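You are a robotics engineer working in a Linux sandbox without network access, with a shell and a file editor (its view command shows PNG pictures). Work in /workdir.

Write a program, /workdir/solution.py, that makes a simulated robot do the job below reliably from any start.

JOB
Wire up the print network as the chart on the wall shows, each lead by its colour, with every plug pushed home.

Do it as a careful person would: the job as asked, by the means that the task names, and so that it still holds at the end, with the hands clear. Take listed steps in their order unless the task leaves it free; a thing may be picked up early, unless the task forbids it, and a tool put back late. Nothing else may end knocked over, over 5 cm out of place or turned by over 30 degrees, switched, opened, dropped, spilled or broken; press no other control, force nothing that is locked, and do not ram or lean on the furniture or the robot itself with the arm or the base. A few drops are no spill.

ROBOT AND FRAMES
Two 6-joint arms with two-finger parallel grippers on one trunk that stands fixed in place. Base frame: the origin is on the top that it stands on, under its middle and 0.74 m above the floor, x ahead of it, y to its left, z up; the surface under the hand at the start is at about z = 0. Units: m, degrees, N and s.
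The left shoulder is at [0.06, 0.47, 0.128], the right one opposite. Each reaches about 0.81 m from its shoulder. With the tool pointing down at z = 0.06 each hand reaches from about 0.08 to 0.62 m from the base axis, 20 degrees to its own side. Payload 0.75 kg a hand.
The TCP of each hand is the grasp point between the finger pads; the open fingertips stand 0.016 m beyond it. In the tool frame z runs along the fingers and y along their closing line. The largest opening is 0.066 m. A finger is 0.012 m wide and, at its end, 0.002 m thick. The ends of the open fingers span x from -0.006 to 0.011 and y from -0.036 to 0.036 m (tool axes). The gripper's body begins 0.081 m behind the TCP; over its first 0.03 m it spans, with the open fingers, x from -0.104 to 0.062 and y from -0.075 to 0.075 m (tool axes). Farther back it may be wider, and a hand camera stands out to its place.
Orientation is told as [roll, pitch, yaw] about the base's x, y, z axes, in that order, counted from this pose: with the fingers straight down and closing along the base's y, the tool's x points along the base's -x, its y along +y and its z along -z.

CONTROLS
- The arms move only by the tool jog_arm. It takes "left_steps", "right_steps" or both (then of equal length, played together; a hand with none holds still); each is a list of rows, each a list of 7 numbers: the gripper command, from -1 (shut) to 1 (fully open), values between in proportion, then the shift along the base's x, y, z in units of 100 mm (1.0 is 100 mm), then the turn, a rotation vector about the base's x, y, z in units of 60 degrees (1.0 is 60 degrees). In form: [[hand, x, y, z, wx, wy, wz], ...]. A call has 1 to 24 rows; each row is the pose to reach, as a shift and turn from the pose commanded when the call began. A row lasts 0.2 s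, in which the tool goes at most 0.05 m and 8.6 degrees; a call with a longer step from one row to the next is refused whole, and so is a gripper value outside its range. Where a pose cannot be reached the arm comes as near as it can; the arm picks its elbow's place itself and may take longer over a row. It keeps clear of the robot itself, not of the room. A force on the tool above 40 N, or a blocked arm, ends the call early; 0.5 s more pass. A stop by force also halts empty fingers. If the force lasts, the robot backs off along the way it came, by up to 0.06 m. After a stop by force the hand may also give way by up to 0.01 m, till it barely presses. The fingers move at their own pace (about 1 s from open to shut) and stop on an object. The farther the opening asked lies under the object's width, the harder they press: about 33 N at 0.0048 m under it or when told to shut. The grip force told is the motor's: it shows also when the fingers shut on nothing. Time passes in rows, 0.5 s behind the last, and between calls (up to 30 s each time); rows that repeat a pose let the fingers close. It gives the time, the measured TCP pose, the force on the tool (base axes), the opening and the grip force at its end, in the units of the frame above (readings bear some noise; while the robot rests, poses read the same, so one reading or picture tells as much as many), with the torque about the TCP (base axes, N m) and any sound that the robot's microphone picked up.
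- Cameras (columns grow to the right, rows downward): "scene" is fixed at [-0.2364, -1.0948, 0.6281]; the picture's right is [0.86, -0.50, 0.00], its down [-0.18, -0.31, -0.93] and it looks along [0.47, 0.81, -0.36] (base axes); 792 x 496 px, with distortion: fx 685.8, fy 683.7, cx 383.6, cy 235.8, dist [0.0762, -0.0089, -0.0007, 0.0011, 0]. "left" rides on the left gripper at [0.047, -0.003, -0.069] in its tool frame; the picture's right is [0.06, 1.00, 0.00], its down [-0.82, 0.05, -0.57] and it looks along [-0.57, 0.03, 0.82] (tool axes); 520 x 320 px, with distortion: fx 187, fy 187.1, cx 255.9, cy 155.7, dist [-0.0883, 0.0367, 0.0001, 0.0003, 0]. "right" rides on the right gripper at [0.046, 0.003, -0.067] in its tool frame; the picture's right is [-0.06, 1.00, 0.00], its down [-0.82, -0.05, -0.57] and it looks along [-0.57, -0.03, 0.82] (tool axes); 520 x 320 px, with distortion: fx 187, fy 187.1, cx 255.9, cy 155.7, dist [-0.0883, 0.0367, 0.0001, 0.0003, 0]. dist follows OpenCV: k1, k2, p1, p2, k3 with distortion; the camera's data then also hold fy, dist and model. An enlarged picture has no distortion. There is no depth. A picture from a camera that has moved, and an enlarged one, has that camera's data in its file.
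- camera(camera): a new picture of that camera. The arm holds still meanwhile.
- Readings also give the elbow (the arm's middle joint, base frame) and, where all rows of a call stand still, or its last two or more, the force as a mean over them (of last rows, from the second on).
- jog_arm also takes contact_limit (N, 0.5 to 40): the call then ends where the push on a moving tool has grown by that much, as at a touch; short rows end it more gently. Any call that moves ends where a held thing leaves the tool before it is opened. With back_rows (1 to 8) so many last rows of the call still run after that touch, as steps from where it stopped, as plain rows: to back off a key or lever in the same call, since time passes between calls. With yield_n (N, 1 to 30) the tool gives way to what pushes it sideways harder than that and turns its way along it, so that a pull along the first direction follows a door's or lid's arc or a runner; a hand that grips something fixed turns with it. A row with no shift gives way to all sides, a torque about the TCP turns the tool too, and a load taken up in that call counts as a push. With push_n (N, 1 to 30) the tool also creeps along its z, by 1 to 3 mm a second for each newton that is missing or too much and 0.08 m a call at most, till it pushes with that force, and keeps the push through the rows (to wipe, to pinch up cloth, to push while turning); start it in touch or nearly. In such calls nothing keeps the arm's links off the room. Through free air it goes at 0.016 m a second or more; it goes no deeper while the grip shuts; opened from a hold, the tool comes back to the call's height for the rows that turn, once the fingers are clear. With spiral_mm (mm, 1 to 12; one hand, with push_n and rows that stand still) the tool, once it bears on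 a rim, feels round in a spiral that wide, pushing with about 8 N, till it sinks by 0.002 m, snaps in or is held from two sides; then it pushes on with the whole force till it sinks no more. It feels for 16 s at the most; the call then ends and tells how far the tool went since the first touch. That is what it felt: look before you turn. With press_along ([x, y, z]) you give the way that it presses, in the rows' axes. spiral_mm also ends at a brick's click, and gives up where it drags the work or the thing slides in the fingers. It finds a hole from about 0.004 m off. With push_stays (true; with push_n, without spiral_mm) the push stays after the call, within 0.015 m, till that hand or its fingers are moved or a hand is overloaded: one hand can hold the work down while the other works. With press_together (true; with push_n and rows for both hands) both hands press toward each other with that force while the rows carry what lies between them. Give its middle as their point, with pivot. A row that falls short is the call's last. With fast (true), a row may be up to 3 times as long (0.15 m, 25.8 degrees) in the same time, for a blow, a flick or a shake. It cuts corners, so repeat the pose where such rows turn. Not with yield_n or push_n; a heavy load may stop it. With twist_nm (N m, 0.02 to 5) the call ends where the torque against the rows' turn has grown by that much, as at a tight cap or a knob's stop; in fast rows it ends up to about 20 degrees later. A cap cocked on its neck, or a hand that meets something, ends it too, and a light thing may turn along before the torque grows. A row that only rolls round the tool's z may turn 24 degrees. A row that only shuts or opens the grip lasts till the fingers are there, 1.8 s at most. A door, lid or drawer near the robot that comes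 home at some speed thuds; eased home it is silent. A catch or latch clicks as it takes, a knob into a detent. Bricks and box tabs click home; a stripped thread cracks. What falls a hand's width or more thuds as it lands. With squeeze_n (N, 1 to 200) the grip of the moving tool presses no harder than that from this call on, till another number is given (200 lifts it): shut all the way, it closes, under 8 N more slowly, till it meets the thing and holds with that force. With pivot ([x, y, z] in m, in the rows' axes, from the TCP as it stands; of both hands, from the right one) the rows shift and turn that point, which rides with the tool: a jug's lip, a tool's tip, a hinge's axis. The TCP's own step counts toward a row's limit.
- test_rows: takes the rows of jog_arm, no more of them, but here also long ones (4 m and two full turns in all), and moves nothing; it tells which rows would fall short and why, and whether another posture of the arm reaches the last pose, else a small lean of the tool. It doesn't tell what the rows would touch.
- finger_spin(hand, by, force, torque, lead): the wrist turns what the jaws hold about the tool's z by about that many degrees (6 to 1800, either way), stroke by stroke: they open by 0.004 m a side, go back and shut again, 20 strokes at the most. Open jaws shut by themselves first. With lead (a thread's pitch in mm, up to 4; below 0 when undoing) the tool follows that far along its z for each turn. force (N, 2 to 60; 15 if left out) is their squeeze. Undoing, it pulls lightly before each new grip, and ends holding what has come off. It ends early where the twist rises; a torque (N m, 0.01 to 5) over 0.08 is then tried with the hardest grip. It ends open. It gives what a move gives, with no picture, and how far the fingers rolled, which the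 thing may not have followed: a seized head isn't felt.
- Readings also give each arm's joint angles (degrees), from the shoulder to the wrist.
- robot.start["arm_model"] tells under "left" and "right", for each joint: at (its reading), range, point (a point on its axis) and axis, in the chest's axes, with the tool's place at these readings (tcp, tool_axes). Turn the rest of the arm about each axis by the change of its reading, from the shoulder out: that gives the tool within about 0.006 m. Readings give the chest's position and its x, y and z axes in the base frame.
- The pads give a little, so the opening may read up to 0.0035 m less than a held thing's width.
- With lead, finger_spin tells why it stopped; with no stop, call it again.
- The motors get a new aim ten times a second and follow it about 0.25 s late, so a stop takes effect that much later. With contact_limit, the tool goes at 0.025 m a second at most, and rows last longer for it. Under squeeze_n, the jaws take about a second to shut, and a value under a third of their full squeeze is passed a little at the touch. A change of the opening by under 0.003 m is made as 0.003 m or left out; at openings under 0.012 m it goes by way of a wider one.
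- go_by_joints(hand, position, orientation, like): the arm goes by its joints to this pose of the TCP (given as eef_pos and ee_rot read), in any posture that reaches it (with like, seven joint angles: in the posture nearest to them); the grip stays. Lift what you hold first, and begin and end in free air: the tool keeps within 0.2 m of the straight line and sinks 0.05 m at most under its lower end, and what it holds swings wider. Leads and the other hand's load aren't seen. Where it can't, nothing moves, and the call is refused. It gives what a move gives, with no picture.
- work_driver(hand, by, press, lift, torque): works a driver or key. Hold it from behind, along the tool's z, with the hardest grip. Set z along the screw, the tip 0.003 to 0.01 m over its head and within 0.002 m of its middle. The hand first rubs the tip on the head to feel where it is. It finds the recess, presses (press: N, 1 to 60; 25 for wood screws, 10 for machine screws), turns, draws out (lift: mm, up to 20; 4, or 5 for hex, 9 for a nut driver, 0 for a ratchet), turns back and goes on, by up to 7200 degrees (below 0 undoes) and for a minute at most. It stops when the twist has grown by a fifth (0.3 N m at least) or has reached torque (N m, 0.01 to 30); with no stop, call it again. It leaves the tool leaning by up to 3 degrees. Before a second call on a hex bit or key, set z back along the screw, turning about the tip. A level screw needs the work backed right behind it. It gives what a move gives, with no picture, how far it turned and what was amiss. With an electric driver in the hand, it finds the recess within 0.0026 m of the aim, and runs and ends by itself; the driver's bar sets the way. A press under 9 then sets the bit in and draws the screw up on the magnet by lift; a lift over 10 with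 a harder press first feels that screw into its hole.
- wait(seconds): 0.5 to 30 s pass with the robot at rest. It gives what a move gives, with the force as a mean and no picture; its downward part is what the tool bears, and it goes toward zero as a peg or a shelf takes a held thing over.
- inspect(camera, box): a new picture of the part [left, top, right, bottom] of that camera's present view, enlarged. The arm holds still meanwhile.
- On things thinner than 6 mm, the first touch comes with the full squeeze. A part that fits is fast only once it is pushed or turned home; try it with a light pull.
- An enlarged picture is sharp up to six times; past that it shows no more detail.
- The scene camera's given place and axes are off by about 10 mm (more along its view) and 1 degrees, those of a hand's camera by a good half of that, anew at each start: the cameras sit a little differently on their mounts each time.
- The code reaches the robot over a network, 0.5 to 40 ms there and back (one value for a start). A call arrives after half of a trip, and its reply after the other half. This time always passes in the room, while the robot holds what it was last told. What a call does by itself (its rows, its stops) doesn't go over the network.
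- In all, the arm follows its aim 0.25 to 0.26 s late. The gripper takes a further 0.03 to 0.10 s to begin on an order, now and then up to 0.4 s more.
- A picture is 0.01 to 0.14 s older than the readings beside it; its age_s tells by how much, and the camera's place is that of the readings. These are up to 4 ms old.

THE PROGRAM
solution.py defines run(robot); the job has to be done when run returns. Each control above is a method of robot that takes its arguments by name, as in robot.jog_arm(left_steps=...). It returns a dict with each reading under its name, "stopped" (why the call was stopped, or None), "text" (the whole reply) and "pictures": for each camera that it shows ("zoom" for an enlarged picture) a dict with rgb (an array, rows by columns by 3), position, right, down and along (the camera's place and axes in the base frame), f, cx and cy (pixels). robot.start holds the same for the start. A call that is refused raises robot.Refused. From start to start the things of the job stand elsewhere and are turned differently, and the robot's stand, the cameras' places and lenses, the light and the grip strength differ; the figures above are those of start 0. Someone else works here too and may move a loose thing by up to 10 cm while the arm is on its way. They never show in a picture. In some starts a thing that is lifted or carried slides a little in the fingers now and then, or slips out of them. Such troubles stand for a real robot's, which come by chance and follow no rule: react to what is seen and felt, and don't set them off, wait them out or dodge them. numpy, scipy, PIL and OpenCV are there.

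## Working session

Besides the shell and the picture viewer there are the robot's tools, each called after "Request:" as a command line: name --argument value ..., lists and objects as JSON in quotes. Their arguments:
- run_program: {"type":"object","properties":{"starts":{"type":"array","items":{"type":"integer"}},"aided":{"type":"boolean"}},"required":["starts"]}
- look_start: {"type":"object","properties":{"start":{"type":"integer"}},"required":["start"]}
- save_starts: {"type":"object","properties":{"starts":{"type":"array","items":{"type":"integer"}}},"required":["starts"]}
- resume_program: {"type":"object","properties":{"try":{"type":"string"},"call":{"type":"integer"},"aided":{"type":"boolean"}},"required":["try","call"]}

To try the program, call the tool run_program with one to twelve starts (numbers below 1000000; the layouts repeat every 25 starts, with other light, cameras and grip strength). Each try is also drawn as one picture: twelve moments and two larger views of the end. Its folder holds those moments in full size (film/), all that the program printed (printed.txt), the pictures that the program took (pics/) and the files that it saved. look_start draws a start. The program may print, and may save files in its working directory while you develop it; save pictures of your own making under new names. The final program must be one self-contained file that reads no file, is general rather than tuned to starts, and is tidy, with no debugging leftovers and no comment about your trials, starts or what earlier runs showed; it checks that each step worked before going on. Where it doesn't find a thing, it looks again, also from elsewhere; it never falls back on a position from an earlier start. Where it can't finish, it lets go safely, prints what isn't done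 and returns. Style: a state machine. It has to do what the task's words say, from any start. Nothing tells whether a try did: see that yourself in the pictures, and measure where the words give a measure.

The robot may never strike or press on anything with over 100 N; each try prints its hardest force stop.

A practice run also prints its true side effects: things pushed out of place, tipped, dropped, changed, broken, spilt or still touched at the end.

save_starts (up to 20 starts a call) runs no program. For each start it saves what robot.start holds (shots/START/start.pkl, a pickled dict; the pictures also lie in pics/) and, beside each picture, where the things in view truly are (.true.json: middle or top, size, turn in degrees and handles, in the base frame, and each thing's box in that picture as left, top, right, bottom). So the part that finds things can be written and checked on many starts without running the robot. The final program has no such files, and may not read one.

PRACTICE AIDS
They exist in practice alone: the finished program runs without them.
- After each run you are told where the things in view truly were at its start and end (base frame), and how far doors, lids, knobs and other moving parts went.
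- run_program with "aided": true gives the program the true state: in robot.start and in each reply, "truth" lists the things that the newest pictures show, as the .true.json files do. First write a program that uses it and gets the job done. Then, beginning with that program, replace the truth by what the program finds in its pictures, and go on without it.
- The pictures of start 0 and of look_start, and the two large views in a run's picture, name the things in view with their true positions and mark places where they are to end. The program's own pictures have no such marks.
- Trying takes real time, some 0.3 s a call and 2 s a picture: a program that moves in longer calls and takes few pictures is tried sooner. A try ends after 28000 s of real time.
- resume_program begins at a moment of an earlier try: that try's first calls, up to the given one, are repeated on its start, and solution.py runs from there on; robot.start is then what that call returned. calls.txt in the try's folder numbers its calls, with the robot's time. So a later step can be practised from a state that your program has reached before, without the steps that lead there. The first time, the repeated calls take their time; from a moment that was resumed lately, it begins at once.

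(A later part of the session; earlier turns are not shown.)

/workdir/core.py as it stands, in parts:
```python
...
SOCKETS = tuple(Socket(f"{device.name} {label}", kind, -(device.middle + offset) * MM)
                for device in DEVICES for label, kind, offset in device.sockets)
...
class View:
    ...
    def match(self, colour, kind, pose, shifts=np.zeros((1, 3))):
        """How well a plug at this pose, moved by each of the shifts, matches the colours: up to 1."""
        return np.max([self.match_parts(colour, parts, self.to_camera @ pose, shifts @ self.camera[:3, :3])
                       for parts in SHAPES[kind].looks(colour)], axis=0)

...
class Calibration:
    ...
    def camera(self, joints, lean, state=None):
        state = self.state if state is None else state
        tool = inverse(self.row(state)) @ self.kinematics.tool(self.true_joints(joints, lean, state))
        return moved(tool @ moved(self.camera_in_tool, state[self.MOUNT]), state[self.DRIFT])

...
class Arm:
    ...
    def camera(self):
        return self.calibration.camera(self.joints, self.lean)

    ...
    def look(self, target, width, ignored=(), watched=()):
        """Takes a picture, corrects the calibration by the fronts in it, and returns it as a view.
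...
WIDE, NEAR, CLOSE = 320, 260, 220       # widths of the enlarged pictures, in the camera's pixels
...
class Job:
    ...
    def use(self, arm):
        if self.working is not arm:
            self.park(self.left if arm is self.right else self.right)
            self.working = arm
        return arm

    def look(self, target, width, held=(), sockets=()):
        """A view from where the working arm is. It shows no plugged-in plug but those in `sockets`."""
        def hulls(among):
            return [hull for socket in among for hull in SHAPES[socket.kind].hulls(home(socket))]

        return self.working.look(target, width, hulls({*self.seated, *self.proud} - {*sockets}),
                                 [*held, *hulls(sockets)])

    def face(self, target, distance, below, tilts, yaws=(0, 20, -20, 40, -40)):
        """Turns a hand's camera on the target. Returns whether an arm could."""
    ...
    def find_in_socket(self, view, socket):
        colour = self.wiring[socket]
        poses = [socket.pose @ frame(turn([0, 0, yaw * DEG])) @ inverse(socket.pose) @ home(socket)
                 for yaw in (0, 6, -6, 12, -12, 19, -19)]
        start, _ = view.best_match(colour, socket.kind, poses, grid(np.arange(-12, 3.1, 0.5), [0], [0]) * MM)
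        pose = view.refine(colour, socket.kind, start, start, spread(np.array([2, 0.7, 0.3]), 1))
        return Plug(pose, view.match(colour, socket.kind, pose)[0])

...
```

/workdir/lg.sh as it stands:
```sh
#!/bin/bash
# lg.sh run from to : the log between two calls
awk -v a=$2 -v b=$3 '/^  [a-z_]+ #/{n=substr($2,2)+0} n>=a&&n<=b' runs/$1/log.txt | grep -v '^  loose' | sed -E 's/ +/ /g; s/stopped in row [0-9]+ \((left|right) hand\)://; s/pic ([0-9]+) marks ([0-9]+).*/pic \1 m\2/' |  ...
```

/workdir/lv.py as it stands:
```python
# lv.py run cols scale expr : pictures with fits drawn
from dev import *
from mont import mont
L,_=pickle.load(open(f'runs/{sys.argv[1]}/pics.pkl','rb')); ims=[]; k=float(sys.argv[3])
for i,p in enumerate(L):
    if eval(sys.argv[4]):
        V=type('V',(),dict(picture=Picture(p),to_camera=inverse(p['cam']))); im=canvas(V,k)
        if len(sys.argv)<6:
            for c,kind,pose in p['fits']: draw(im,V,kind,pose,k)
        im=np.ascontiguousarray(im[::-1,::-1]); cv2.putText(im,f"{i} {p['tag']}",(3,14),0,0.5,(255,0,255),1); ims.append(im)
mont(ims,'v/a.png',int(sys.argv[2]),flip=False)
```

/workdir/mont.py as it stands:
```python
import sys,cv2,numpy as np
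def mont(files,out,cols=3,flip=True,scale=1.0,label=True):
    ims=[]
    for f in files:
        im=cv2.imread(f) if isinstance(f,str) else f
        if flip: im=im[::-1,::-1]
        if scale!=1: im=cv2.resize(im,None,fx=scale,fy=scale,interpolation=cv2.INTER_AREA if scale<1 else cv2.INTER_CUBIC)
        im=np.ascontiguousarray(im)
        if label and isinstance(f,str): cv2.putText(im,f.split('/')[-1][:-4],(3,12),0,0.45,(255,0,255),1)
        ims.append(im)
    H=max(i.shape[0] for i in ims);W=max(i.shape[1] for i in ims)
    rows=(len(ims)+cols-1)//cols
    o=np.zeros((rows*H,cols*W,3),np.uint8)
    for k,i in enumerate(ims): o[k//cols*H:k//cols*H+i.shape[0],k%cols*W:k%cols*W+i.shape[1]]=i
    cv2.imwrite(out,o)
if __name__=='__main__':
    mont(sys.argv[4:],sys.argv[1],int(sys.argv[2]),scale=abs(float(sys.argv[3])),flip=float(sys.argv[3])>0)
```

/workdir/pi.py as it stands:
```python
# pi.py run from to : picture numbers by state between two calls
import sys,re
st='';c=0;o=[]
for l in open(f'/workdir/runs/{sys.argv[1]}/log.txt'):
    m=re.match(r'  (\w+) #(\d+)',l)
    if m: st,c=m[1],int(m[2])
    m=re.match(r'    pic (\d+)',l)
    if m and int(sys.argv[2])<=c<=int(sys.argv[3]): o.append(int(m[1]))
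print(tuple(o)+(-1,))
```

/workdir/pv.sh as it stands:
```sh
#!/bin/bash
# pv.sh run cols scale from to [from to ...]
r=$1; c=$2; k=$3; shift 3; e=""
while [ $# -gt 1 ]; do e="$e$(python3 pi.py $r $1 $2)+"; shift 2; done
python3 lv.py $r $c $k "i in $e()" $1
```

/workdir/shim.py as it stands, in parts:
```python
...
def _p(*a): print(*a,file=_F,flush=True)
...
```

Request:
run_program --starts '[4,5,6,7,8,9,10,13]'

```text
start 4: the program ran to its end; ended at 617 s after 407 calls; force stops 0; side effects: none; picture: runs/034_start4/film.png
truly, at the start (base frame, m): black usb lead middle [0.318, 0.29, 0.004]; black usb plug middle [0.435, 0.317, 0.006], turned -91.0 degrees; black usb plug middle [0.43, 0.263, 0.006], turned -90.0 degrees; blue network lead middle [0.21, 0.258, 0.003]; blue network plug middle [0.321, 0.224, 0.008], turned -126.0 degrees; blue network plug middle [0.305, 0.182, 0.007], turned -115.0 degrees; yellow network lead middle [0.31, 0.083, 0.003]; yellow network plug middle [0.423, 0.124, 0.007], turned -83.0 degrees; yellow network plug middle [0.429, 0.071, 0.007], turned -83.0 degrees; green network lead middle [0.304, -0.042, 0.003]; green network plug middle [0.415, 0.004, 0.007], turned -81.0 degrees; green network plug middle [0.424, -0.049, 0.007], turned -81.0 degrees; grey usb lead middle [0.212, -0.111, 0.003]; grey usb plug middle [0.326, -0.082, 0.006], turned -89.0 degrees; grey usb plug middle [0.327, -0.136, 0.006], turned -89.0 degrees; red power lead middle [0.27, -0.277, 0.003]
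truly, at the end (base frame, m): black usb lead middle [0.392, 0.298, 0.043]; black usb plug middle [0.449, 0.384, 0.046], turned -89.0 degrees; black usb plug middle [0.448, 0.311, 0.047], turned -90.0 degrees; blue network lead middle [0.35, 0.156, 0.021]; blue network plug middle [0.451, 0.251, 0.045], turned -89.0 degrees; blue network plug middle [0.451, 0.047, 0.045], turned -89.0 degrees; yellow network lead middle [0.337, 0.138, 0.021]; yellow network plug middle [0.451, 0.176, 0.045], turned -90.0 degrees; yellow network plug middle [0.451, 0.101, 0.046], turned -90.0 degrees; green network lead middle [0.337, -0.041, 0.024]; green network plug middle [0.451, -0.007, 0.046], turned -90.0 degrees; green network plug middle [0.451, -0.08, 0.046], turned -91.0 degrees; grey usb lead middle [0.339, -0.185, 0.025]; grey usb plug middle [0.45, -0.126, 0.046], turned -90.0 degrees; grey usb plug middle [0.449, -0.244, 0.047], turned -90.0 degrees; red power lead middle [0.345, -0.27, 0.023]
approach (COMPUTER LAN): the plug is not where it was
grasp (GATEWAY LAN 1): the fingers don't hold the plug

start 5: the program ran to its end; ended at 610 s after 396 calls; force stops 0; side effects: none; picture: runs/034_start5/film.png
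truly, at the start (base frame, m): black usb lead middle [0.274, 0.397, 0.003]; black usb plug middle [0.391, 0.41, 0.006], turned -97.0 degrees; black usb plug middle [0.385, 0.357, 0.006], turned -97.0 degrees; blue network lead middle [0.222, 0.199, 0.003]; blue network plug middle [0.337, 0.232, 0.007], turned -87.0 degrees; blue network plug middle [0.34, 0.179, 0.007], turned -87.0 degrees; yellow network lead middle [0.319, 0.225, 0.004]; yellow network plug middle [0.437, 0.243, 0.007], turned -94.0 degrees; yellow network plug middle [0.433, 0.189, 0.007], turned -94.0 degrees; green network lead middle [0.316, 0.137, 0.003]; green network plug middle [0.438, 0.139, 0.007], turned -107.0 degrees; green network plug middle [0.422, 0.087, 0.007], turned -107.0 degrees; grey usb lead middle [0.297, -0.138, 0.003]; grey usb plug middle [0.413, -0.118, 0.006], turned -94.0 degrees; grey usb plug middle [0.41, -0.172, 0.006], turned -94.0 degrees; red power lead middle [0.244, -0.311, 0.003]
truly, at the end (base frame, m): black usb lead middle [0.337, 0.346, 0.026]; black usb plug middle [0.449, 0.384, 0.047], turned -90.0 degrees; black usb plug middle [0.449, 0.311, 0.046], turned -90.0 degrees; blue network lead middle [0.349, 0.148, 0.023]; blue network plug middle [0.451, 0.251, 0.046], turned -90.0 degrees; blue network plug middle [0.451, 0.047, 0.046], turned -90.0 degrees; yellow network lead middle [0.337, 0.133, 0.021]; yellow network plug middle [0.451, 0.176, 0.045], turned -90.0 degrees; yellow network plug middle [0.451, 0.101, 0.045], turned -90.0 degrees; green network lead middle [0.391, -0.104, 0.022]; green network plug middle [0.451, -0.008, 0.046], turned -88.0 degrees; green network plug middle [0.451, -0.079, 0.045], turned -91.0 degrees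; grey usb lead middle [0.339, -0.183, 0.024]; grey usb plug middle [0.449, -0.126, 0.046], turned -90.0 degrees; grey usb plug middle [0.449, -0.243, 0.046], turned -90.0 degrees; red power lead middle [0.346, -0.272, 0.028]

start 6: the program ran to its end; ended at 563 s after 392 calls; force stops 1, the hardest at 40 N; side effects: none; picture: runs/034_start6/film.png
truly, at the start (base frame, m): black usb lead middle [0.359, 0.342, 0.003]; black usb plug middle [0.464, 0.397, 0.006], turned -76.0 degrees; black usb plug middle [0.477, 0.344, 0.006], turned -76.0 degrees; blue network lead middle [0.324, 0.209, 0.003]; blue network plug middle [0.423, 0.276, 0.007], turned -69.0 degrees; blue network plug middle [0.442, 0.226, 0.007], turned -69.0 degrees; yellow network lead middle [0.352, 0.107, 0.003]; yellow network plug middle [0.472, 0.109, 0.007], turned -102.0 degrees; yellow network plug middle [0.46, 0.056, 0.007], turned -102.0 degrees; green network lead middle [0.369, -0.041, 0.003]; green network plug middle [0.478, 0.006, 0.007], turned -78.0 degrees; green network plug middle [0.489, -0.047, 0.007], turned -78.0 degrees; grey usb lead middle [0.261, -0.129, 0.003]; grey usb plug middle [0.37, -0.084, 0.006], turned -81.0 degrees; grey usb plug middle [0.378, -0.137, 0.006], turned -81.0 degrees; red power lead middle [0.361, -0.207, 0.003]
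truly, at the end (base frame, m): black usb lead middle [0.387, 0.345, 0.026]; black usb plug middle [0.498, 0.384, 0.047], turned -90.0 degrees; black usb plug middle [0.499, 0.311, 0.047], turned -90.0 degrees; blue network lead middle [0.397, 0.148, 0.027]; blue network plug middle [0.502, 0.251, 0.046], turned -90.0 degrees; blue network plug middle [0.501, 0.047, 0.045], turned -90.0 degrees; yellow network lead middle [0.387, 0.138, 0.022]; yellow network plug middle [0.502, 0.176, 0.046], turned -90.0 degrees; yellow network plug middle [0.501, 0.101, 0.045], turned -90.0 degrees; green network lead middle [0.387, -0.043, 0.024]; green network plug middle [0.502, -0.007, 0.046], turned -90.0 degrees; green network plug middle [0.501, -0.08, 0.047], turned -90.0 degrees; grey usb lead middle [0.389, -0.186, 0.025]; grey usb plug middle [0.499, -0.126, 0.046], turned -89.0 degrees; grey usb plug middle [0.499, -0.244, 0.047], turned -90.0 degrees; red power lead middle [0.397, -0.269, 0.024]

start 7: the program ran to its end; ended at 580 s after 372 calls; force stops 0; side effects: none; picture: runs/034_start7/film.png
truly, at the start (base frame, m): black usb lead middle [0.352, 0.425, 0.003]; black usb plug middle [0.462, 0.384, 0.006], turned -124.0 degrees; black usb plug middle [0.432, 0.339, 0.006], turned -124.0 degrees; blue network lead middle [0.328, 0.185, 0.003]; blue network plug middle [0.42, 0.261, 0.007], turned -64.0 degrees; blue network plug middle [0.444, 0.212, 0.007], turned -64.0 degrees; yellow network lead middle [0.338, 0.09, 0.003]; yellow network plug middle [0.443, 0.147, 0.007], turned -75.0 degrees; yellow network plug middle [0.458, 0.095, 0.007], turned -75.0 degrees; green network lead middle [0.353, -0.051, 0.003]; green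 network plug middle [0.459, 0.003, 0.007], turned -75.0 degrees; green network plug middle [0.473, -0.048, 0.007], turned -80.0 degrees; grey usb lead middle [0.287, -0.091, 0.004]; grey usb plug middle [0.405, -0.09, 0.007], turned -106.0 degrees; grey usb plug middle [0.39, -0.153, 0.006], turned -105.0 degrees; red power lead middle [0.345, -0.225, 0.003]
truly, at the end (base frame, m): black usb lead middle [0.387, 0.348, 0.025]; black usb plug middle [0.5, 0.384, 0.046], turned -90.0 degrees; black usb plug middle [0.499, 0.311, 0.047], turned -90.0 degrees; blue network lead middle [0.398, 0.15, 0.028]; blue network plug middle [0.501, 0.251, 0.046], turned -90.0 degrees; blue network plug middle [0.502, 0.047, 0.046], turned -90.0 degrees; yellow network lead middle [0.388, 0.132, 0.022]; yellow network plug middle [0.502, 0.176, 0.046], turned -90.0 degrees; yellow network plug middle [0.501, 0.101, 0.046], turned -90.0 degrees; green network lead middle [0.387, -0.045, 0.022]; green network plug middle [0.501, -0.007, 0.045], turned -90.0 degrees; green network plug middle [0.501, -0.08, 0.045], turned -90.0 degrees; grey usb lead middle [0.396, -0.186, 0.019]; grey usb plug middle [0.499, -0.126, 0.046], turned -89.0 degrees; grey usb plug middle [0.499, -0.245, 0.045], turned -88.0 degrees; red power lead middle [0.415, -0.263, 0.036]

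start 8: the program ran to its end; ended at 611 s after 393 calls; force stops 0; side effects: none; picture: runs/034_start8/film.png
truly, at the start (base frame, m): black usb lead middle [0.305, 0.467, 0.003]; black usb plug middle [0.419, 0.438, 0.006], turned -118.0 degrees; black usb plug middle [0.394, 0.39, 0.006], turned -118.0 degrees; blue network lead middle [0.319, 0.356, 0.003]; blue network plug middle [0.43, 0.309, 0.007], turned -126.0 degrees; blue network plug middle [0.398, 0.265, 0.007], turned -126.0 degrees; yellow network lead middle [0.287, 0.126, 0.003]; yellow network plug middle [0.401, 0.165, 0.007], turned -84.0 degrees; yellow network plug middle [0.406, 0.111, 0.007], turned -85.0 degrees; green network lead middle [0.341, 0.055, 0.003]; green network plug middle [0.46, 0.067, 0.007], turned -98.0 degrees; green network plug middle [0.453, 0.013, 0.007], turned -98.0 degrees; grey usb lead middle [0.352, -0.128, 0.007]; grey usb plug middle [0.466, -0.071, 0.006], turned -70.0 degrees; grey usb plug middle [0.46, -0.137, 0.009], turned -75.0 degrees; red power lead middle [0.284, -0.213, 0.003]
truly, at the end (base frame, m): black usb lead middle [0.387, 0.399, 0.025]; black usb plug middle [0.498, 0.435, 0.047], turned -92.0 degrees; black usb plug middle [0.499, 0.361, 0.046], turned -90.0 degrees; blue network lead middle [0.397, 0.198, 0.028]; blue network plug middle [0.501, 0.301, 0.046], turned -90.0 degrees; blue network plug middle [0.501, 0.097, 0.045], turned -90.0 degrees; yellow network lead middle [0.387, 0.188, 0.023]; yellow network plug middle [0.501, 0.226, 0.046], turned -90.0 degrees; yellow network plug middle [0.501, 0.151, 0.046], turned -90.0 degrees; green network lead middle [0.387, 0.005, 0.023]; green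 network plug middle [0.501, 0.043, 0.045], turned -90.0 degrees; green network plug middle [0.501, -0.03, 0.045], turned -90.0 degrees; grey usb lead middle [0.389, -0.134, 0.025]; grey usb plug middle [0.5, -0.076, 0.046], turned -90.0 degrees; grey usb plug middle [0.499, -0.194, 0.047], turned -90.0 degrees; red power lead middle [0.397, -0.221, 0.023]

start 9: the program ran to its end; ended at 624 s after 425 calls; force stops 1, the hardest at 43 N; side effects: none; picture: runs/034_start9/film.png
truly, at the start (base frame, m): black usb lead middle [0.275, 0.385, 0.003]; black usb plug middle [0.388, 0.351, 0.006], turned -120.0 degrees; black usb plug middle [0.361, 0.304, 0.006], turned -120.0 degrees; blue network lead middle [0.298, 0.265, 0.003]; blue network plug middle [0.414, 0.234, 0.007], turned -118.0 degrees; blue network plug middle [0.388, 0.186, 0.007], turned -118.0 degrees; yellow network lead middle [0.344, 0.134, 0.003]; yellow network plug middle [0.463, 0.123, 0.007], turned -108.0 degrees; yellow network plug middle [0.447, 0.072, 0.007], turned -108.0 degrees; green network lead middle [0.344, -0.023, 0.003]; green network plug middle [0.46, 0.01, 0.007], turned -87.0 degrees; green network plug middle [0.462, -0.044, 0.007], turned -87.0 degrees; grey usb lead middle [0.273, -0.099, 0.003]; grey usb plug middle [0.391, -0.088, 0.006], turned -98.0 degrees; grey usb plug middle [0.384, -0.141, 0.006], turned -98.0 degrees; red power lead middle [0.231, -0.179, 0.003]
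truly, at the end (base frame, m): black usb lead middle [0.405, 0.299, 0.033]; black usb plug middle [0.499, 0.383, 0.046], turned -89.0 degrees; black usb plug middle [0.498, 0.31, 0.046], turned -88.0 degrees; blue network lead middle [0.398, 0.162, 0.033]; blue network plug middle [0.501, 0.251, 0.046], turned -90.0 degrees; blue network plug middle [0.501, 0.048, 0.046], turned -93.0 degrees; yellow network lead middle [0.39, 0.145, 0.019]; yellow network plug middle [0.501, 0.176, 0.046], turned -90.0 degrees; yellow network plug middle [0.501, 0.1, 0.046], turned -89.0 degrees; green network lead middle [0.388, -0.033, 0.024]; green network plug middle [0.501, -0.007, 0.046], turned -90.0 degrees; green network plug middle [0.501, -0.079, 0.046], turned -93.0 degrees; grey usb lead middle [0.389, -0.183, 0.025]; grey usb plug middle [0.499, -0.126, 0.047], turned -90.0 degrees; grey usb plug middle [0.499, -0.244, 0.046], turned -90.0 degrees; red power lead middle [0.397, -0.268, 0.024]
lift (GATEWAY WAN): a cord is caught between the fingers
lift (PRINT SERVER USB): a cord is caught between the fingers
grasp (POWER DC A): stopped in row 2 (right hand): the force on the tool passed its limit at 43 N (the readings are from after the stop); the commanded pose is now the measured one

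start 10: the program ran to its end; ended at 688 s after 444 calls; force stops 0; side effects: none; picture: runs/034_start10/film.png
truly, at the start (base frame, m): black usb lead middle [0.311, 0.28, 0.003]; black usb plug middle [0.428, 0.295, 0.006], turned -96.0 degrees; black usb plug middle [0.422, 0.241, 0.006], turned -96.0 degrees; blue network lead middle [0.215, 0.18, 0.003]; blue network plug middle [0.324, 0.23, 0.007], turned -78.0 degrees; blue network plug middle [0.335, 0.177, 0.007], turned -78.0 degrees; yellow network lead middle [0.311, 0.078, 0.003]; yellow network plug middle [0.415, 0.138, 0.007], turned -73.0 degrees; yellow network plug middle [0.43, 0.087, 0.007], turned -73.0 degrees; green network lead middle [0.263, -0.04, 0.004]; green network plug middle [0.353, 0.039, 0.007], turned -62.0 degrees; green network plug middle [0.379, -0.008, 0.007], turned -62.0 degrees; grey usb lead middle [0.241, -0.069, 0.003]; grey usb plug middle [0.358, -0.057, 0.007], turned -98.0 degrees; grey usb plug middle [0.35, -0.111, 0.006], turned -93.0 degrees; red power lead middle [0.323, -0.246, 0.003]
truly, at the end (base frame, m): black usb lead middle [0.337, 0.349, 0.024]; black usb plug middle [0.45, 0.384, 0.046], turned -90.0 degrees; black usb plug middle [0.449, 0.312, 0.046], turned -91.0 degrees; blue network lead middle [0.356, 0.172, 0.033]; blue network plug middle [0.451, 0.25, 0.046], turned -89.0 degrees; blue network plug middle [0.451, 0.047, 0.046], turned -90.0 degrees; yellow network lead middle [0.337, 0.141, 0.022]; yellow network plug middle [0.451, 0.176, 0.046], turned -90.0 degrees; yellow network plug middle [0.451, 0.101, 0.045], turned -90.0 degrees; green network lead middle [0.346, -0.076, 0.025]; green network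 plug middle [0.451, -0.007, 0.046], turned -90.0 degrees; green network plug middle [0.451, -0.08, 0.046], turned -90.0 degrees; grey usb lead middle [0.34, -0.174, 0.024]; grey usb plug middle [0.449, -0.126, 0.046], turned -90.0 degrees; grey usb plug middle [0.449, -0.243, 0.046], turned -92.0 degrees; red power lead middle [0.346, -0.269, 0.024]
approach (COMPUTER USB): the plug is not where it was
approach (COMPUTER USB): the plug is not where it was
approach (COMPUTER USB): the plug is not where it was
lift (COMPUTER USB): a cord is caught between the fingers

start 13: the program ran to its end; ended at 609 s after 391 calls; force stops 0; side effects: none; picture: runs/034_start13/film.png
truly, at the start (base frame, m): black usb lead middle [0.304, 0.352, 0.003]; black usb plug middle [0.411, 0.401, 0.006], turned -77.0 degrees; black usb plug middle [0.42, 0.357, 0.006], turned -78.0 degrees; blue network lead middle [0.325, 0.297, 0.005]; blue network plug middle [0.442, 0.264, 0.007], turned -118.0 degrees; blue network plug middle [0.414, 0.217, 0.007], turned -120.0 degrees; yellow network lead middle [0.363, 0.109, 0.003]; yellow network plug middle [0.48, 0.137, 0.007], turned -90.0 degrees; yellow network plug middle [0.48, 0.083, 0.007], turned -90.0 degrees; green network lead middle [0.322, 0.002, 0.003]; green network plug middle [0.441, -0.003, 0.007], turned -106.0 degrees; green network plug middle [0.427, -0.055, 0.007], turned -106.0 degrees; grey usb lead middle [0.344, -0.127, 0.003]; grey usb plug middle [0.46, -0.106, 0.006], turned -93.0 degrees; grey usb plug middle [0.458, -0.16, 0.006], turned -93.0 degrees; red power lead middle [0.359, -0.298, 0.003]
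truly, at the end (base frame, m): black usb lead middle [0.387, 0.348, 0.026]; black usb plug middle [0.499, 0.384, 0.047], turned -90.0 degrees; black usb plug middle [0.499, 0.311, 0.046], turned -90.0 degrees; blue network lead middle [0.397, 0.148, 0.027]; blue network plug middle [0.501, 0.251, 0.046], turned -90.0 degrees; blue network plug middle [0.501, 0.047, 0.045], turned -90.0 degrees; yellow network lead middle [0.387, 0.137, 0.023]; yellow network plug middle [0.501, 0.176, 0.045], turned -90.0 degrees; yellow network plug middle [0.501, 0.101, 0.046], turned -90.0 degrees; green network lead middle [0.387, -0.042, 0.023]; green network plug middle [0.501, -0.007, 0.045], turned -90.0 degrees; green network plug middle [0.5, -0.081, 0.046], turned -89.0 degrees; grey usb lead middle [0.389, -0.19, 0.025]; grey usb plug middle [0.499, -0.126, 0.046], turned -88.0 degrees; grey usb plug middle [0.498, -0.245, 0.047], turned -89.0 degrees; red power lead middle [0.396, -0.272, 0.029]
lift (PRINT SERVER DC IN): a cord is caught between the fingers
```

```bash
cd /workdir && python3 sm.py 034 | cut -c1-420
```

```text
### 034_start10 ['END 687.8 444 seated 14 checked 14']
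#130 black COMPUTER USB left 30 (-44,198,6;-22) 0.92 !!approach: the plug is not where it was
#137 black COMPUTER USB left 30 (-37,195,6;-17) 0.55 !!approach: the plug is not where it was
#144 black COMPUTER USB left 40 (-37,196,6;-18) 0.55 !!approach: the plug is not where it was
#151 black COMPUTER USB left 25 (-37,195,6;-15) 0.62 RU12 !!lift: a cord is caught between the fingers PUT_DOWN#160
#311 black COMPUTER USB left 20 (-87,234,6;-31) 0.49 RU12 h(0.7,-13.4,9.5|0.79) at(-1.4,1.,2.3) E:none(-1.5,1.,-0.5) WITHDRAW#332 h(1.1,-12.3,0.7|0.91) at(-1.4,1.6,2.3) E:sank(3.,-0.3,0.3) push2->(7.1,0.1,0.6)
#350 blue GATEWAY LAN 1 left 25 (-100,110,7;-56) 0.97 h(2.6,-12.1,-1.3|0.93) at(-2.1,1.5,1.3) E:none(3.4,-0.2,-0.4) push7->(10.3,-0.1,0.2)
  check 14 
### 034_start13 ['END 609.4 391 seated 14 checked 14']
#340 red PRINT SERVER DC IN right 30 (-70,-276,7;38) 0.99 RU24 !!lift: a cord is caught between the fingers PUT_DOWN#349
  check 14 
### 034_start4 ['END 616.7 407 seated 14 checked 14']
#103 blue COMPUTER LAN left 20 (-139,206,7;-38) 0.94 !!approach: the plug is not where it was
#163 green GATEWAY LAN 2 right 30 (-53,-42,7;8) 0.97 h(1.6,-11.7,0.6|1.00) at(-1.4,-1.,0.2) E:sank(5.2,1.5,-0.3) push7->(12.1,0.8,0.3)
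#336 blue GATEWAY LAN 1 left 30 (-157,111,7;-72) 0.72 RU36 !!grasp: the fingers don't hold the plug
  check 14 PRINT SERVER USB:0°/0.2/0.53
### 034_start5 ['END 610.0 396 seated 14 checked 14']
#106 green GATEWAY LAN 2 left 40 (-28,92,7;-18) 0.95 h(3.3,-9.5,-0.2|0.83) at(-1.7,1.1,1.5) E:sank(6.3,-1.6,0.7) push8->(11.4,-1.1,0.9)
  check 14 PRINT SERVER USB:0°/0.2/0.52
### 034_start6 ['END 562.6 392 seated 14 checked 14']
#295 green GATEWAY LAN 2 right 30 (-42,-41,7;7) 0.99 h(3.2,-13.4,-0.9|0.98) at(-2.7,-0.8,1.5) E:none(0.4,17.9,-6.9) WITHDRAW#313 h(2.9,-13.2,-0.3|0.99) at(-1.2,-2.,2.4) E:none(8.4,0.5,0.2) << the right went: [0.0053, -0.0001, 0.0004] stopped in row 2 (right hand): the force on the>> push2->(13.3,0.3,0.4)
  check 14 
### 034_start7 ['END 580.4 372 seated 14 checked 14']
  check 14 POWER DC A:-1°/3.8/1.00
### 034_start8 ['END 610.5 393 seated 14 checked 14']
#83 grey PRINT SERVER USB right 30 (-50,-167,6;20) 0.72 h(2.6,-13.3,-0.3|1.00) at(-1.9,-1.7,1.) E:none(2.2,0.7,0.3) WITHDRAW#104 h(2.2,-13.3,1.6|1.00) at(-2.,-1.1,0.7) E:sank(5.4,0.2,0.2) push1->(7.3,0.4,0.3)
  check 14 
### 034_start9 ['END 624.1 425 seated 14 checked 14']
#226 yellow GATEWAY WAN left 30 (-72,25,7;-15) 0.66 RU36 !!lift: a cord is caught between the fingers PUT_DOWN#236
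#288 grey PRINT SERVER USB right 30 (-125,-135,6;-7) 0.58 RU24 !!lift: a cord is caught between the fingers PUT_DOWN#297
#347 red POWER DC A right 30 (-157,-385,7;-25) 0.97 << stopped in row 2 (right hand): the force on the tool passed its limit at 43 N (the readin>> !!grasp: stopped in row 2 (right hand): the force on the tool passed its limit at 43 N (the readings are from after the s
  SEARCH #377
  check 14 COMPUTER USB:2°/2.1/0.81
```

```bash
cd /workdir && ./lg.sh 034_start9 347 382 170 | head -70; ./pv.sh 034_start9 4 0.6 340 380; cp v/a.png v/b.png; grep -n -B3 -A3 'INSOCKET POWER DC A' runs/034_start7/log.txt
```

```text
 choose #347 t=494.0
== red POWER DC A right 30 [-156.9 -384.6 7.2 0.2 -0.2 -24.8] 0.97
 approach #347 t=494.0
 pic 75 m0
 grasp #350 t=497.8
 #351 err [-7.9 4.4 15.5] F [1.3 1.5 4.1] gap 26.0 
 #352 err [0.3 4. 9. ] F [-11.6 -0.4 26.2] gap 26.9 
 #353 tool [-160.9 -380.2 28.1] F [-1.3 -0.4 6.3] gap 26.2  the force on the tool passed its limit at 43 N (the readings are from after the stop); 
 !! SETBACK grasp POWER DC A Setback  the force on the tool passed its limit at 43 N (the readings are from after the stop); the commanded pose is now the me -> release
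 release #353 t=501.4
 pic 76 m924
 choose #357 t=506.1
== red POWER DC A right 30 [-162.6 -398.7 7.2 0. 1. -67.8] 0.98
 approach #357 t=506.1
 pic 77 m0
 grasp #360 t=511.3
 #361 err [-4.1 8.2 15.4] F [1.4 2.4 3.8] gap 26.0 
 #362 err [ 0.2 -0.5 0.2] F [-0.1 0.3 3.3] gap 26.0 
 #363 err [ 0.5 -1. -0.1] F [1.6 0.6 3.2] gap 13.0 
 lift #363 t=515.1
 pic 78 m0
 covered 0.06
 examine #365 t=517.2
 pic 79 m0
 held [ 1.5 0.2 -10.9 -0. 2.4 -0.3] 0.83 was 0.82 [ 2.9 -11.7 1.4] gap 13.0 33.7
 align #367 t=521.1
 #368 tip [-40. 3.7 15.9 -0.3 0. -0.2] F [ 2. -0.1 2.7] gap 13.0 
 #369 tip [-15.8 0.5 4.9 0.2 0.4 0.4] F [-6.9 -1.7 1.1] gap 13.0 
 pic 80 m343
 held [ 1.6 0.3 -10.6 -0.1 3.2 -0.5] 0.97 was 0.91 [ 1.5 -10.9 2.4] gap 13.0 32.6
 #371 tip [-8.6 0.7 4.3 0. -0.1 0. ] F [-6.7 -2.3 2.1] gap 13.0 
 #372 tip [-4.7 -0.1 2. 0. -0.1 -0.3] F [-6.9 -1.5 1.9] gap 13.0 
 #373 tip [-2.1 0.4 1.2 -0.1 -0. 0.2] F [-8.5 -2.3 -1.2] gap 13.0 
 enter #373 t=526.9
 #374 tip [ 7.5 0.4 1.1 -0.1 0.4 0.7] F [-1. 0.5 -1.6] gap 12.8 the right went: [0.007, -0.0002, 0.0001] heard: snap  it sank and bears again, or is held from two sides; 
 push #374 t=538.0
 #375 tip [ 7.6 0.3 1.2 -0.2 0.3 0.6] F [ 1. -0.6 -0.9] gap 12.8 
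 release #375 t=538.7
 choose #377 t=541.4
 search #377 t=541.4
 pic 81 m1159
 pic 82 m1140
 pic 83 m1066
 pic 84 m574
 pic 85 m562
 pic 86 m564
483-  choose #368 t=575.3
484-  check #368 t=575.3
485-    pic 81 marks 561 561 [-0.1 -0.2 -0.2  0.1  0.  -0. ] chi 1
486:    INSOCKET POWER DC A yaw -1 out 3.8 score 1.00
487-    INSOCKET POWER DC B yaw -0 out 0.5 score 1.00
488-  loose 
489-  choose #370 t=577.5
```

View /workdir/v/b.png

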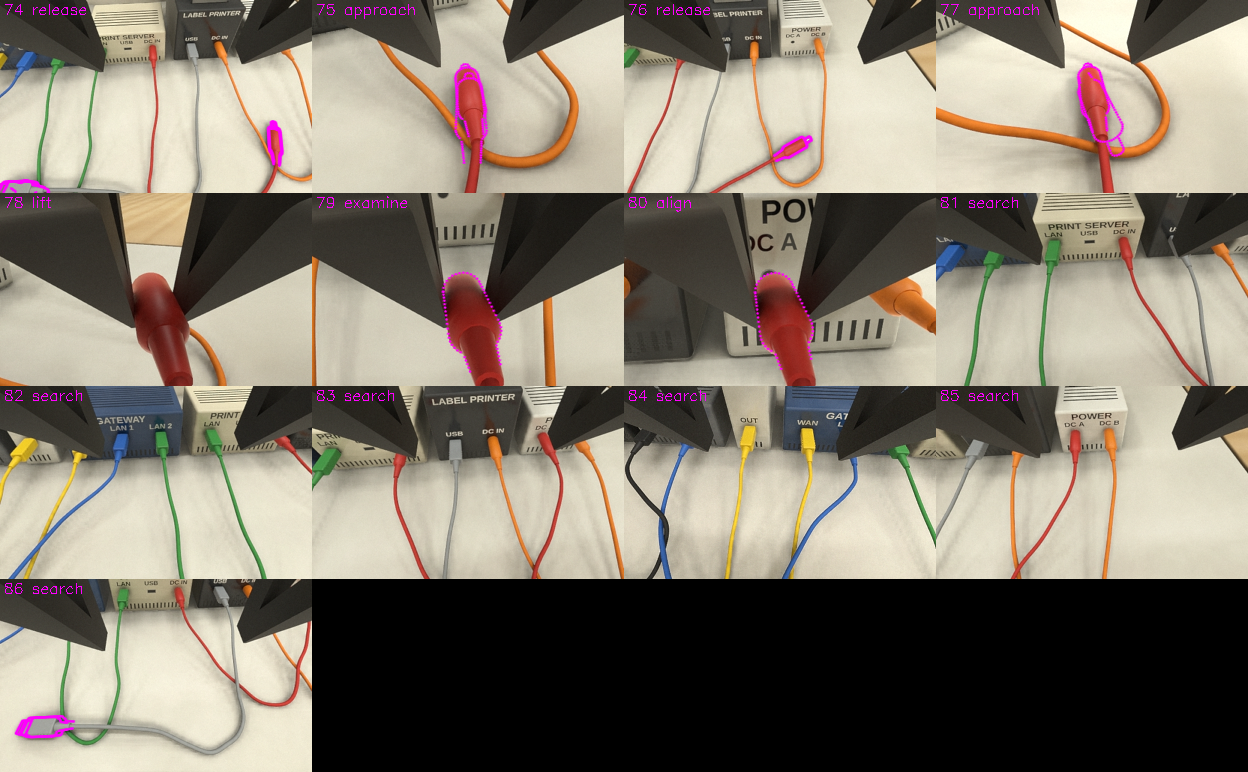

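```bash
cd /workdir && python3 lv.py 034_start7 2 1.2 'i in (80,81)' && cp v/a.png v/b.png; grep -A22 '== red POWER DC A' runs/034_start7/log.txt | cut -c1-170 | tail -14;  ./pv.sh 034_start10 4 0.6 122 166; ./lg.sh 034_start10 130 165 150 | grep -v '^ #'
```

```text
    covered 0.00
  examine #257 t=392.8
    pic 57 marks 162 162 [ 0.2  0.3 -0.2  0.1  0.   0.1] chi 0
    held [  2.3   0.  -11.9   0.1   0.1  -0.5] 0.96 was 0.97 [  2.8 -12.2   0.6] gap 12.8 32.4
  align #259 t=395.0
    #260 tip [-40.3   0.3  18.3  -0.1  -0.   -0.2] F [ 7.1  1.2 -0.4] gap 12.8 
    #261 tip [-14.9  -0.2   6.1   0.    0.1   0.1] F [-7.2 -1.1  1.5] gap 12.8 
    pic 58 marks 375 375 [ 0.7  0.1 -0.4 -0.   0.1 -0. ] chi 1
    held [  2.1   0.  -11.5   0.2   1.3  -0.6] 0.97 was 1.00 [  2.3 -11.9   0.1] gap 12.8 33.4
    #263 tip [-8.5 -0.7  3.4  0.1  0.1 -0. ] F [-6.3 -1.1  0.1] gap 12.8 
    #264 tip [-4.4 -1.2  3.5  0.2  0.   0.1] F [-7.8 -2.   0.6] gap 12.8 
    #265 tip [-2.5  0.1  1.9 -0.4 -0.3 -0.1] F [-5.6 -1.7  0.8] gap 12.8 
    #266 tip [-2.  -0.1  0.9  0.3  0.2  0.2] F [-8.3 -3.1  0.8] gap 12.8 
  enter #266 t=401.7
 choose #130 t=203.6
== black COMPUTER USB left 30 [-44.3 197.5 6.1 0.7 -0.8 -21.5] 0.92
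 approach #130 t=203.6
 pic 34 m0
 !! SETBACK approach COMPUTER USB Setback the plug is not where it was -> release
 release #133 t=207.6
 pic 35 m868
 choose #137 t=212.7
== black COMPUTER USB left 30 [-37.2 195.3 5.8 1.2 0.2 -17.3] 0.55
 approach #137 t=212.7
 pic 36 m0
 !! SETBACK approach COMPUTER USB Setback the plug is not where it was -> release
 release #140 t=216.9
 pic 37 m897
 choose #144 t=221.8
== black COMPUTER USB left 40 [-37.2 195.6 6. -0.2 -0. -17.7] 0.55
 approach #144 t=221.8
 pic 38 m0
 !! SETBACK approach COMPUTER USB Setback the plug is not where it was -> release
 release #147 t=226.4
 pic 39 m876
 choose #151 t=231.8
== black COMPUTER USB left 25 [-37.1 195. 5.9 0.7 0.4 -14.8] 0.62
 approach #151 t=231.8
 pic 40 m0
 grasp #154 t=235.8 RUNUP 12
 lift #158 t=240.4
 pic 41 m327
 covered 0.30
 !! SETBACK lift COMPUTER USB Setback a cord is caught between the fingers -> put_down
 put_down #160 t=242.5
 release #162 t=246.0
 pic 42 m847
```

View /workdir/v/b.png

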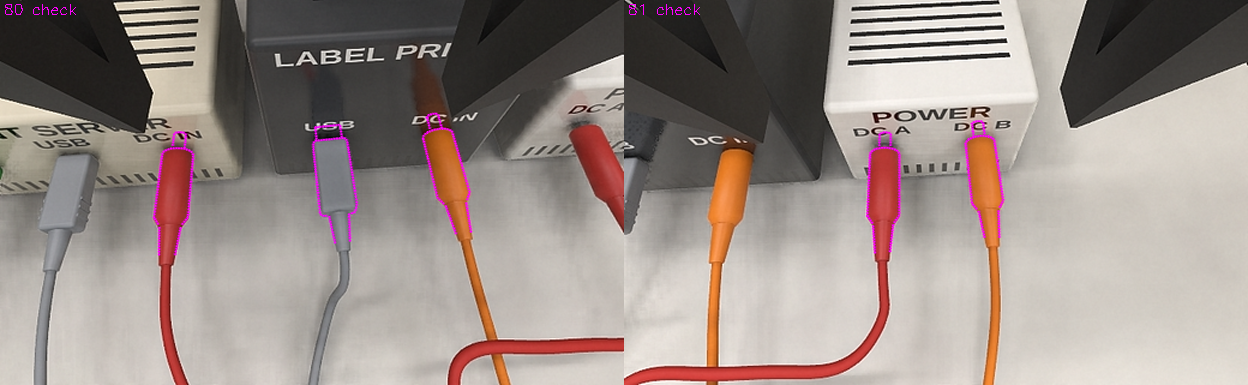

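View /workdir/v/a.png

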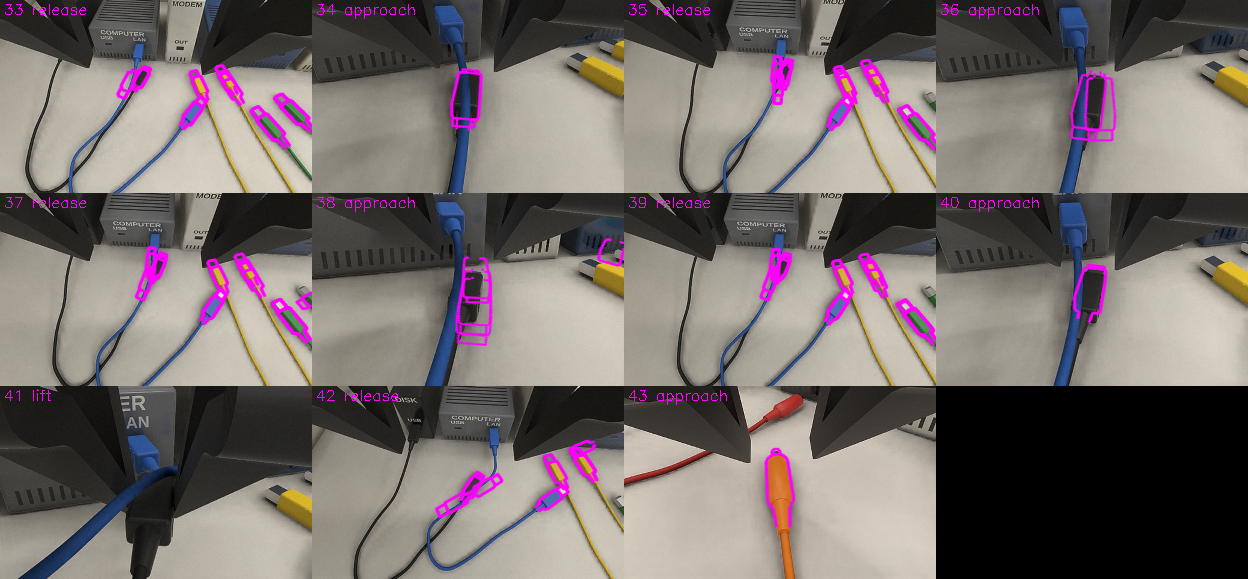

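```bash
cd /workdir && ./lg.sh 034_start7 266 300 170 | head -32; grep '^==' runs/034_start7/log.txt | tail -6; cat > x1.py <<'E'
R=job.right.robot; arm=job.use(job.right)
for s in SOCKETS[::-1][:6]:
    t=np.array([-0.02,s.y,0.045]); job.face(t,0.17,16,(0,10,-10,20))
    V=job.look(t,NEAR,sockets=[s]); job.find_in_socket(V,s)
    r=R.camera(camera=job.working.hand)
    for x in r['truth']:
        _p('   ',str(x)[:200]) if 'plug' in str(x) and s is SOCKETS[-2] or 'power plug' in str(x) and s is SOCKETS[-5] else 0
E
echo '{"resume":["034_start7",368],"exec":"x1.py"}' > cfg.json
python3 - <<'E'
import re,glob,collections,numpy as np
D=collections.defaultdict(list)
for f in glob.glob('/workdir/runs/03[24]_*/log.txt'):
    for l in open(f):
        m=re.match(r'\s+INSOCKET (.*) yaw (\S+) out (\S+) score (\S+)',l)
        if m and float(m[4])>0.3: D[m[1]].append(float(m[3]))
for k,v in D.items(): print(k.ljust(20),np.sort(v))
E
```

```text
 enter #266 t=401.7
 #267 tip [ 8.9 0.1 -0.3 -0. 3.1 0.3] F [1.9 1.8 2.6] gap 12.8 the right went: [0.01, 0.0001, 0.0] heard: snap  it sank and bears again, or is held from two sides; 
 push #267 t=413.4
 #268 tip [ 8.9 0. -0.3 0. 3. 0.3] F [0.6 1.3 1.8] gap 12.8 
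 release #268 t=414.1
 pic 59 m998
 choose #272 t=418.7
== grey LABEL PRINTER USB right 30 [ -71.2 -245.8 5.9 0.1 0.5 -24.4] 0.84
 approach #272 t=418.7
 pic 60 m0
 grasp #275 t=422.4
 #276 err [-7.3 2. 14.5] F [-0.8 0.1 3.1] gap 25.7 
 #277 err [-0.9 1.6 1.3] F [1.1 1.4 3.4] gap 25.7 
 #278 err [-0.6 1.7 1. ] F [-1.3 1.2 4.9] gap 14.8 
 lift #278 t=426.1
 pic 61 m360
 covered 0.00
 examine #280 t=428.0
 pic 62 m0
 held [ 5.7 0. -15.2 -0.2 -1.2 -0.7] 0.96 was 1.00 [ 5.1 -15.3 -1.6] gap 14.8 32.7
 align #282 t=430.3
 #283 tip [-41.4 -1.4 19.5 0.2 0.2 0.1] F [ 7.1 6.1 -2.1] gap 14.8 
 #284 tip [-14.3 -1.4 7.3 -0. -0.1 -0. ] F [-6.2 -4. 1.2] gap 14.8 
 pic 63 m248
 held [ 4.8 0. -14.7 -0.1 1.1 -0.7] 0.98 was 0.98 [ 5.7 -15.2 -1.2] gap 14.8 32.6
 #286 tip [-8.3 -0.9 4.8 -0.1 -0. 0. ] F [-6.6 -4.4 0.5] gap 14.8 
 #287 tip [-4.1 -0.5 3.5 -0.1 -0. 0. ] F [-7.1 -4. 1.1] gap 14.8 
 #288 tip [-2.1 -1.3 1.4 -0.1 -0. 0. ] F [-6.5 -3.7 1.6] gap 14.8 
 enter #288 t=436.0
 #289 tip [ 7.1 0.2 0.2 -0.2 1.2 1.1] F [-0.9 -1. -0.5] gap 14.8 the right went: [0.0063, -0.0007, 0.0004] heard: snap  it sank and bears again, or is held from two sides
 push #289 t=444.8
 #290 tip [ 7.1 0.2 0.2 -0.2 1.2 1.1] F [ 0.4 -0.6 -1.3] gap 14.8 
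== green PRINT SERVER LAN right 30  [-43.5 -95.9   7.1  -1.3  -0.9  18.5] 1.00
== red POWER DC A right 30  [ -75.6 -342.     7.3   -0.2   -1.3  -22.4] 1.00
== grey LABEL PRINTER USB right 30  [ -71.2 -245.8    5.9    0.1    0.5  -24.4] 0.84
== red PRINT SERVER DC IN right 50  [ -58.  -296.5    7.1    0.2   -1.2   13. ] 0.99
== orange LABEL PRINTER DC IN right 30  [-164.3 -364.7    7.7    0.5    0.2  -29.7] 0.87
== orange POWER DC B right 30  [-168.7 -456.4    7.4    0.2   -0.9  -68.7] 0.99
DISK USB             [0.  0.1 0.2 0.4 0.4 0.4 0.4 0.4 0.6 1.  1.3 1.3 1.6]
COMPUTER USB         [-0.4  0.1  0.2  0.7  0.8  0.8  0.8  1.6  1.6  1.7  2.   2.1  2.1]
COMPUTER LAN         [0.3 0.4 0.4 0.5 0.5 0.6 0.6 0.7 0.8 0.8 1.2 1.4 1.4]
MODEM OUT            [0.5 0.5 0.5 0.6 0.7 0.7 0.8 0.8 0.9 1.2 1.2 1.2 1.8]
GATEWAY WAN          [-0.2  0.2  0.2  0.3  0.3  0.4  0.4  0.4  0.7  0.7  0.7  0.7  0.8]
GATEWAY LAN 1        [0.5 0.5 0.6 0.7 1.  1.  1.  1.1 1.1 1.2 1.3 1.3 1.4]
GATEWAY LAN 2        [0.2 0.4 0.4 0.4 0.5 0.6 0.6 0.8 0.8 0.9 1.  1.2 1.3 1.4]
PRINT SERVER LAN     [-0.1  0.2  0.3  0.3  0.3  0.4  0.4  1.   1.1  1.1  1.3  1.3  1.4  1.4]
PRINT SERVER DC IN   [0.1 0.1 0.1 0.2 0.4 0.4 0.6 0.8 1.2 1.2 1.3 1.7 4.5]
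LABEL PRINTER DC IN  [0.1 0.1 0.2 0.3 0.3 0.3 0.5 0.5 0.5 0.7 1.  1.  1. ]
POWER DC A           [-0.1  0.   0.   0.1  0.1  0.2  0.2  0.3  0.6  0.6  0.8  1.5  3.8]
POWER DC B           [-0.1  0.   0.   0.1  0.1  0.1  0.1  0.2  0.2  0.3  0.3  0.5  1.6]
PRINT SERVER USB     [-0.1 -0.1  0.2  0.2  0.2  0.2  0.3  0.4  0.5  0.7  1.2  1.3]
LABEL PRINTER USB    [0.1 0.1 0.2 0.2 0.3 0.3 0.4 0.7 0.7 0.8 1.2 1.6]
```

Request:
resume_program --try "034_start7" --call 368 --aided true

```text
start 7: the program ran to its end; ended at 585 s after 18 calls; force stops 0; side effects: none; picture: runs/035_start7/film.png
truly, at the start (base frame, m): black usb lead middle [0.352, 0.425, 0.003]; black usb plug middle [0.462, 0.384, 0.006], turned -124.0 degrees; black usb plug middle [0.432, 0.339, 0.006], turned -124.0 degrees; blue network lead middle [0.328, 0.185, 0.003]; blue network plug middle [0.42, 0.261, 0.007], turned -64.0 degrees; blue network plug middle [0.444, 0.212, 0.007], turned -64.0 degrees; yellow network lead middle [0.338, 0.09, 0.003]; yellow network plug middle [0.443, 0.147, 0.007], turned -75.0 degrees; yellow network plug middle [0.458, 0.095, 0.007], turned -75.0 degrees; green network lead middle [0.353, -0.051, 0.003]; green network plug middle [0.459, 0.003, 0.007], turned -75.0 degrees; green network plug middle [0.473, -0.048, 0.007], turned -80.0 degrees; grey usb lead middle [0.287, -0.091, 0.004]; grey usb plug middle [0.405, -0.09, 0.007], turned -106.0 degrees; grey usb plug middle [0.39, -0.153, 0.006], turned -105.0 degrees; red power lead middle [0.345, -0.225, 0.003]
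truly, at the end (base frame, m): black usb lead middle [0.387, 0.348, 0.025]; black usb plug middle [0.5, 0.384, 0.046], turned -90.0 degrees; black usb plug middle [0.499, 0.311, 0.047], turned -90.0 degrees; blue network lead middle [0.398, 0.15, 0.028]; blue network plug middle [0.501, 0.251, 0.046], turned -90.0 degrees; blue network plug middle [0.502, 0.047, 0.046], turned -90.0 degrees; yellow network lead middle [0.388, 0.132, 0.022]; yellow network plug middle [0.502, 0.176, 0.046], turned -90.0 degrees; yellow network plug middle [0.501, 0.101, 0.046], turned -90.0 degrees; green network lead middle [0.387, -0.045, 0.022]; green network plug middle [0.501, -0.007, 0.045], turned -90.0 degrees; green network plug middle [0.501, -0.08, 0.045], turned -90.0 degrees; grey usb lead middle [0.396, -0.186, 0.019]; grey usb plug middle [0.499, -0.126, 0.046], turned -89.0 degrees; grey usb plug middle [0.499, -0.245, 0.045], turned -88.0 degrees; red power lead middle [0.415, -0.263, 0.036]
```

```bash
cd /workdir && cat runs/035_start7/log.txt | cut -c1-220
```

```text
    pic 0 marks 578 578 [ 0.  -0.1 -0.2  0.1  0.1  0. ] chi 1
    INSOCKET POWER DC B yaw -0 out 0.5 score 1.00
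    pic 1 marks 549 549 [ 0.1 -0.3  0.1  0.  -0.  -0. ] chi 0
    INSOCKET POWER DC A yaw -1 out 3.9 score 1.00
    {'name': 'black usb plug', 'centre': [0.5, 0.384, 0.046], 'size': [0.016, 0.012, 0.057], 'yaw': -90.0, 'tilt': 90, 'foot_top_z': [0.04, 0.052]}
    {'name': 'black usb plug', 'centre': [0.499, 0.311, 0.047], 'size': [0.016, 0.012, 0.057], 'yaw': -90.0, 'tilt': 88, 'foot_top_z': [0.04, 0.054]}
    {'name': 'blue network plug', 'centre': [0.501, 0.251, 0.046], 'size': [0.015, 0.014, 0.061], 'yaw': -90.0, 'tilt': 90, 'foot_top_z': [0.039, 0.054]}
    {'name': 'blue network plug', 'centre': [0.502, 0.047, 0.046], 'size': [0.015, 0.014, 0.061], 'yaw': -90.0, 'tilt': 90, 'foot_top_z': [0.039, 0.053]}
    {'name': 'yellow network plug', 'centre': [0.502, 0.176, 0.046], 'size': [0.015, 0.014, 0.061], 'yaw': -90.0, 'tilt': 90, 'foot_top_z': [0.038, 0.053]}
    {'name': 'yellow network plug', 'centre': [0.501, 0.101, 0.046], 'size': [0.015, 0.014, 0.061], 'yaw': -90.0, 'tilt': 91, 'foot_top_z': [0.038, 0.053]}
    {'name': 'green network plug', 'centre': [0.501, -0.007, 0.045], 'size': [0.015, 0.014, 0.061], 'yaw': -90.0, 'tilt': 91, 'foot_top_z': [0.037, 0.053]}
    {'name': 'green network plug', 'centre': [0.501, -0.08, 0.045], 'size': [0.015, 0.014, 0.061], 'yaw': -90.0, 'tilt': 92, 'foot_top_z': [0.037, 0.053]}
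    {'name': 'grey usb plug', 'centre': [0.499, -0.126, 0.046], 'size': [0.016, 0.012, 0.057], 'yaw': -89.0, 'tilt': 90, 'foot_top_z': [0.04, 0.052]}
    {'name': 'grey usb plug', 'centre': [0.499, -0.245, 0.045], 'size': [0.016, 0.012, 0.057], 'yaw': -88.0, 'tilt': 93, 'foot_top_z': [0.038, 0.052]}
    pic 2 marks 899 899 [ 0.1  0.2  0.5 -0.1  0.1 -0. ] chi 1
    INSOCKET LABEL PRINTER DC IN yaw 1 out 0.6 score 0.89
    pic 3 marks 696 696 [ 0.  -0.2  0.2 -0.1  0.  -0. ] chi 0
    INSOCKET LABEL PRINTER USB yaw 2 out 1.0 score 1.00
    pic 4 marks 777 777 [-0.1 -0.4  0.1  0.1  0.  -0. ] chi 1
    INSOCKET PRINT SERVER DC IN yaw 0 out 1.3 score 1.00
    pic 5 marks 878 878 [ 0.2  0.   0.1  0.  -0.   0.1] chi 0
    INSOCKET PRINT SERVER USB yaw 1 out 1.0 score 1.00
END 584.4 386 seated 14 checked 12
```

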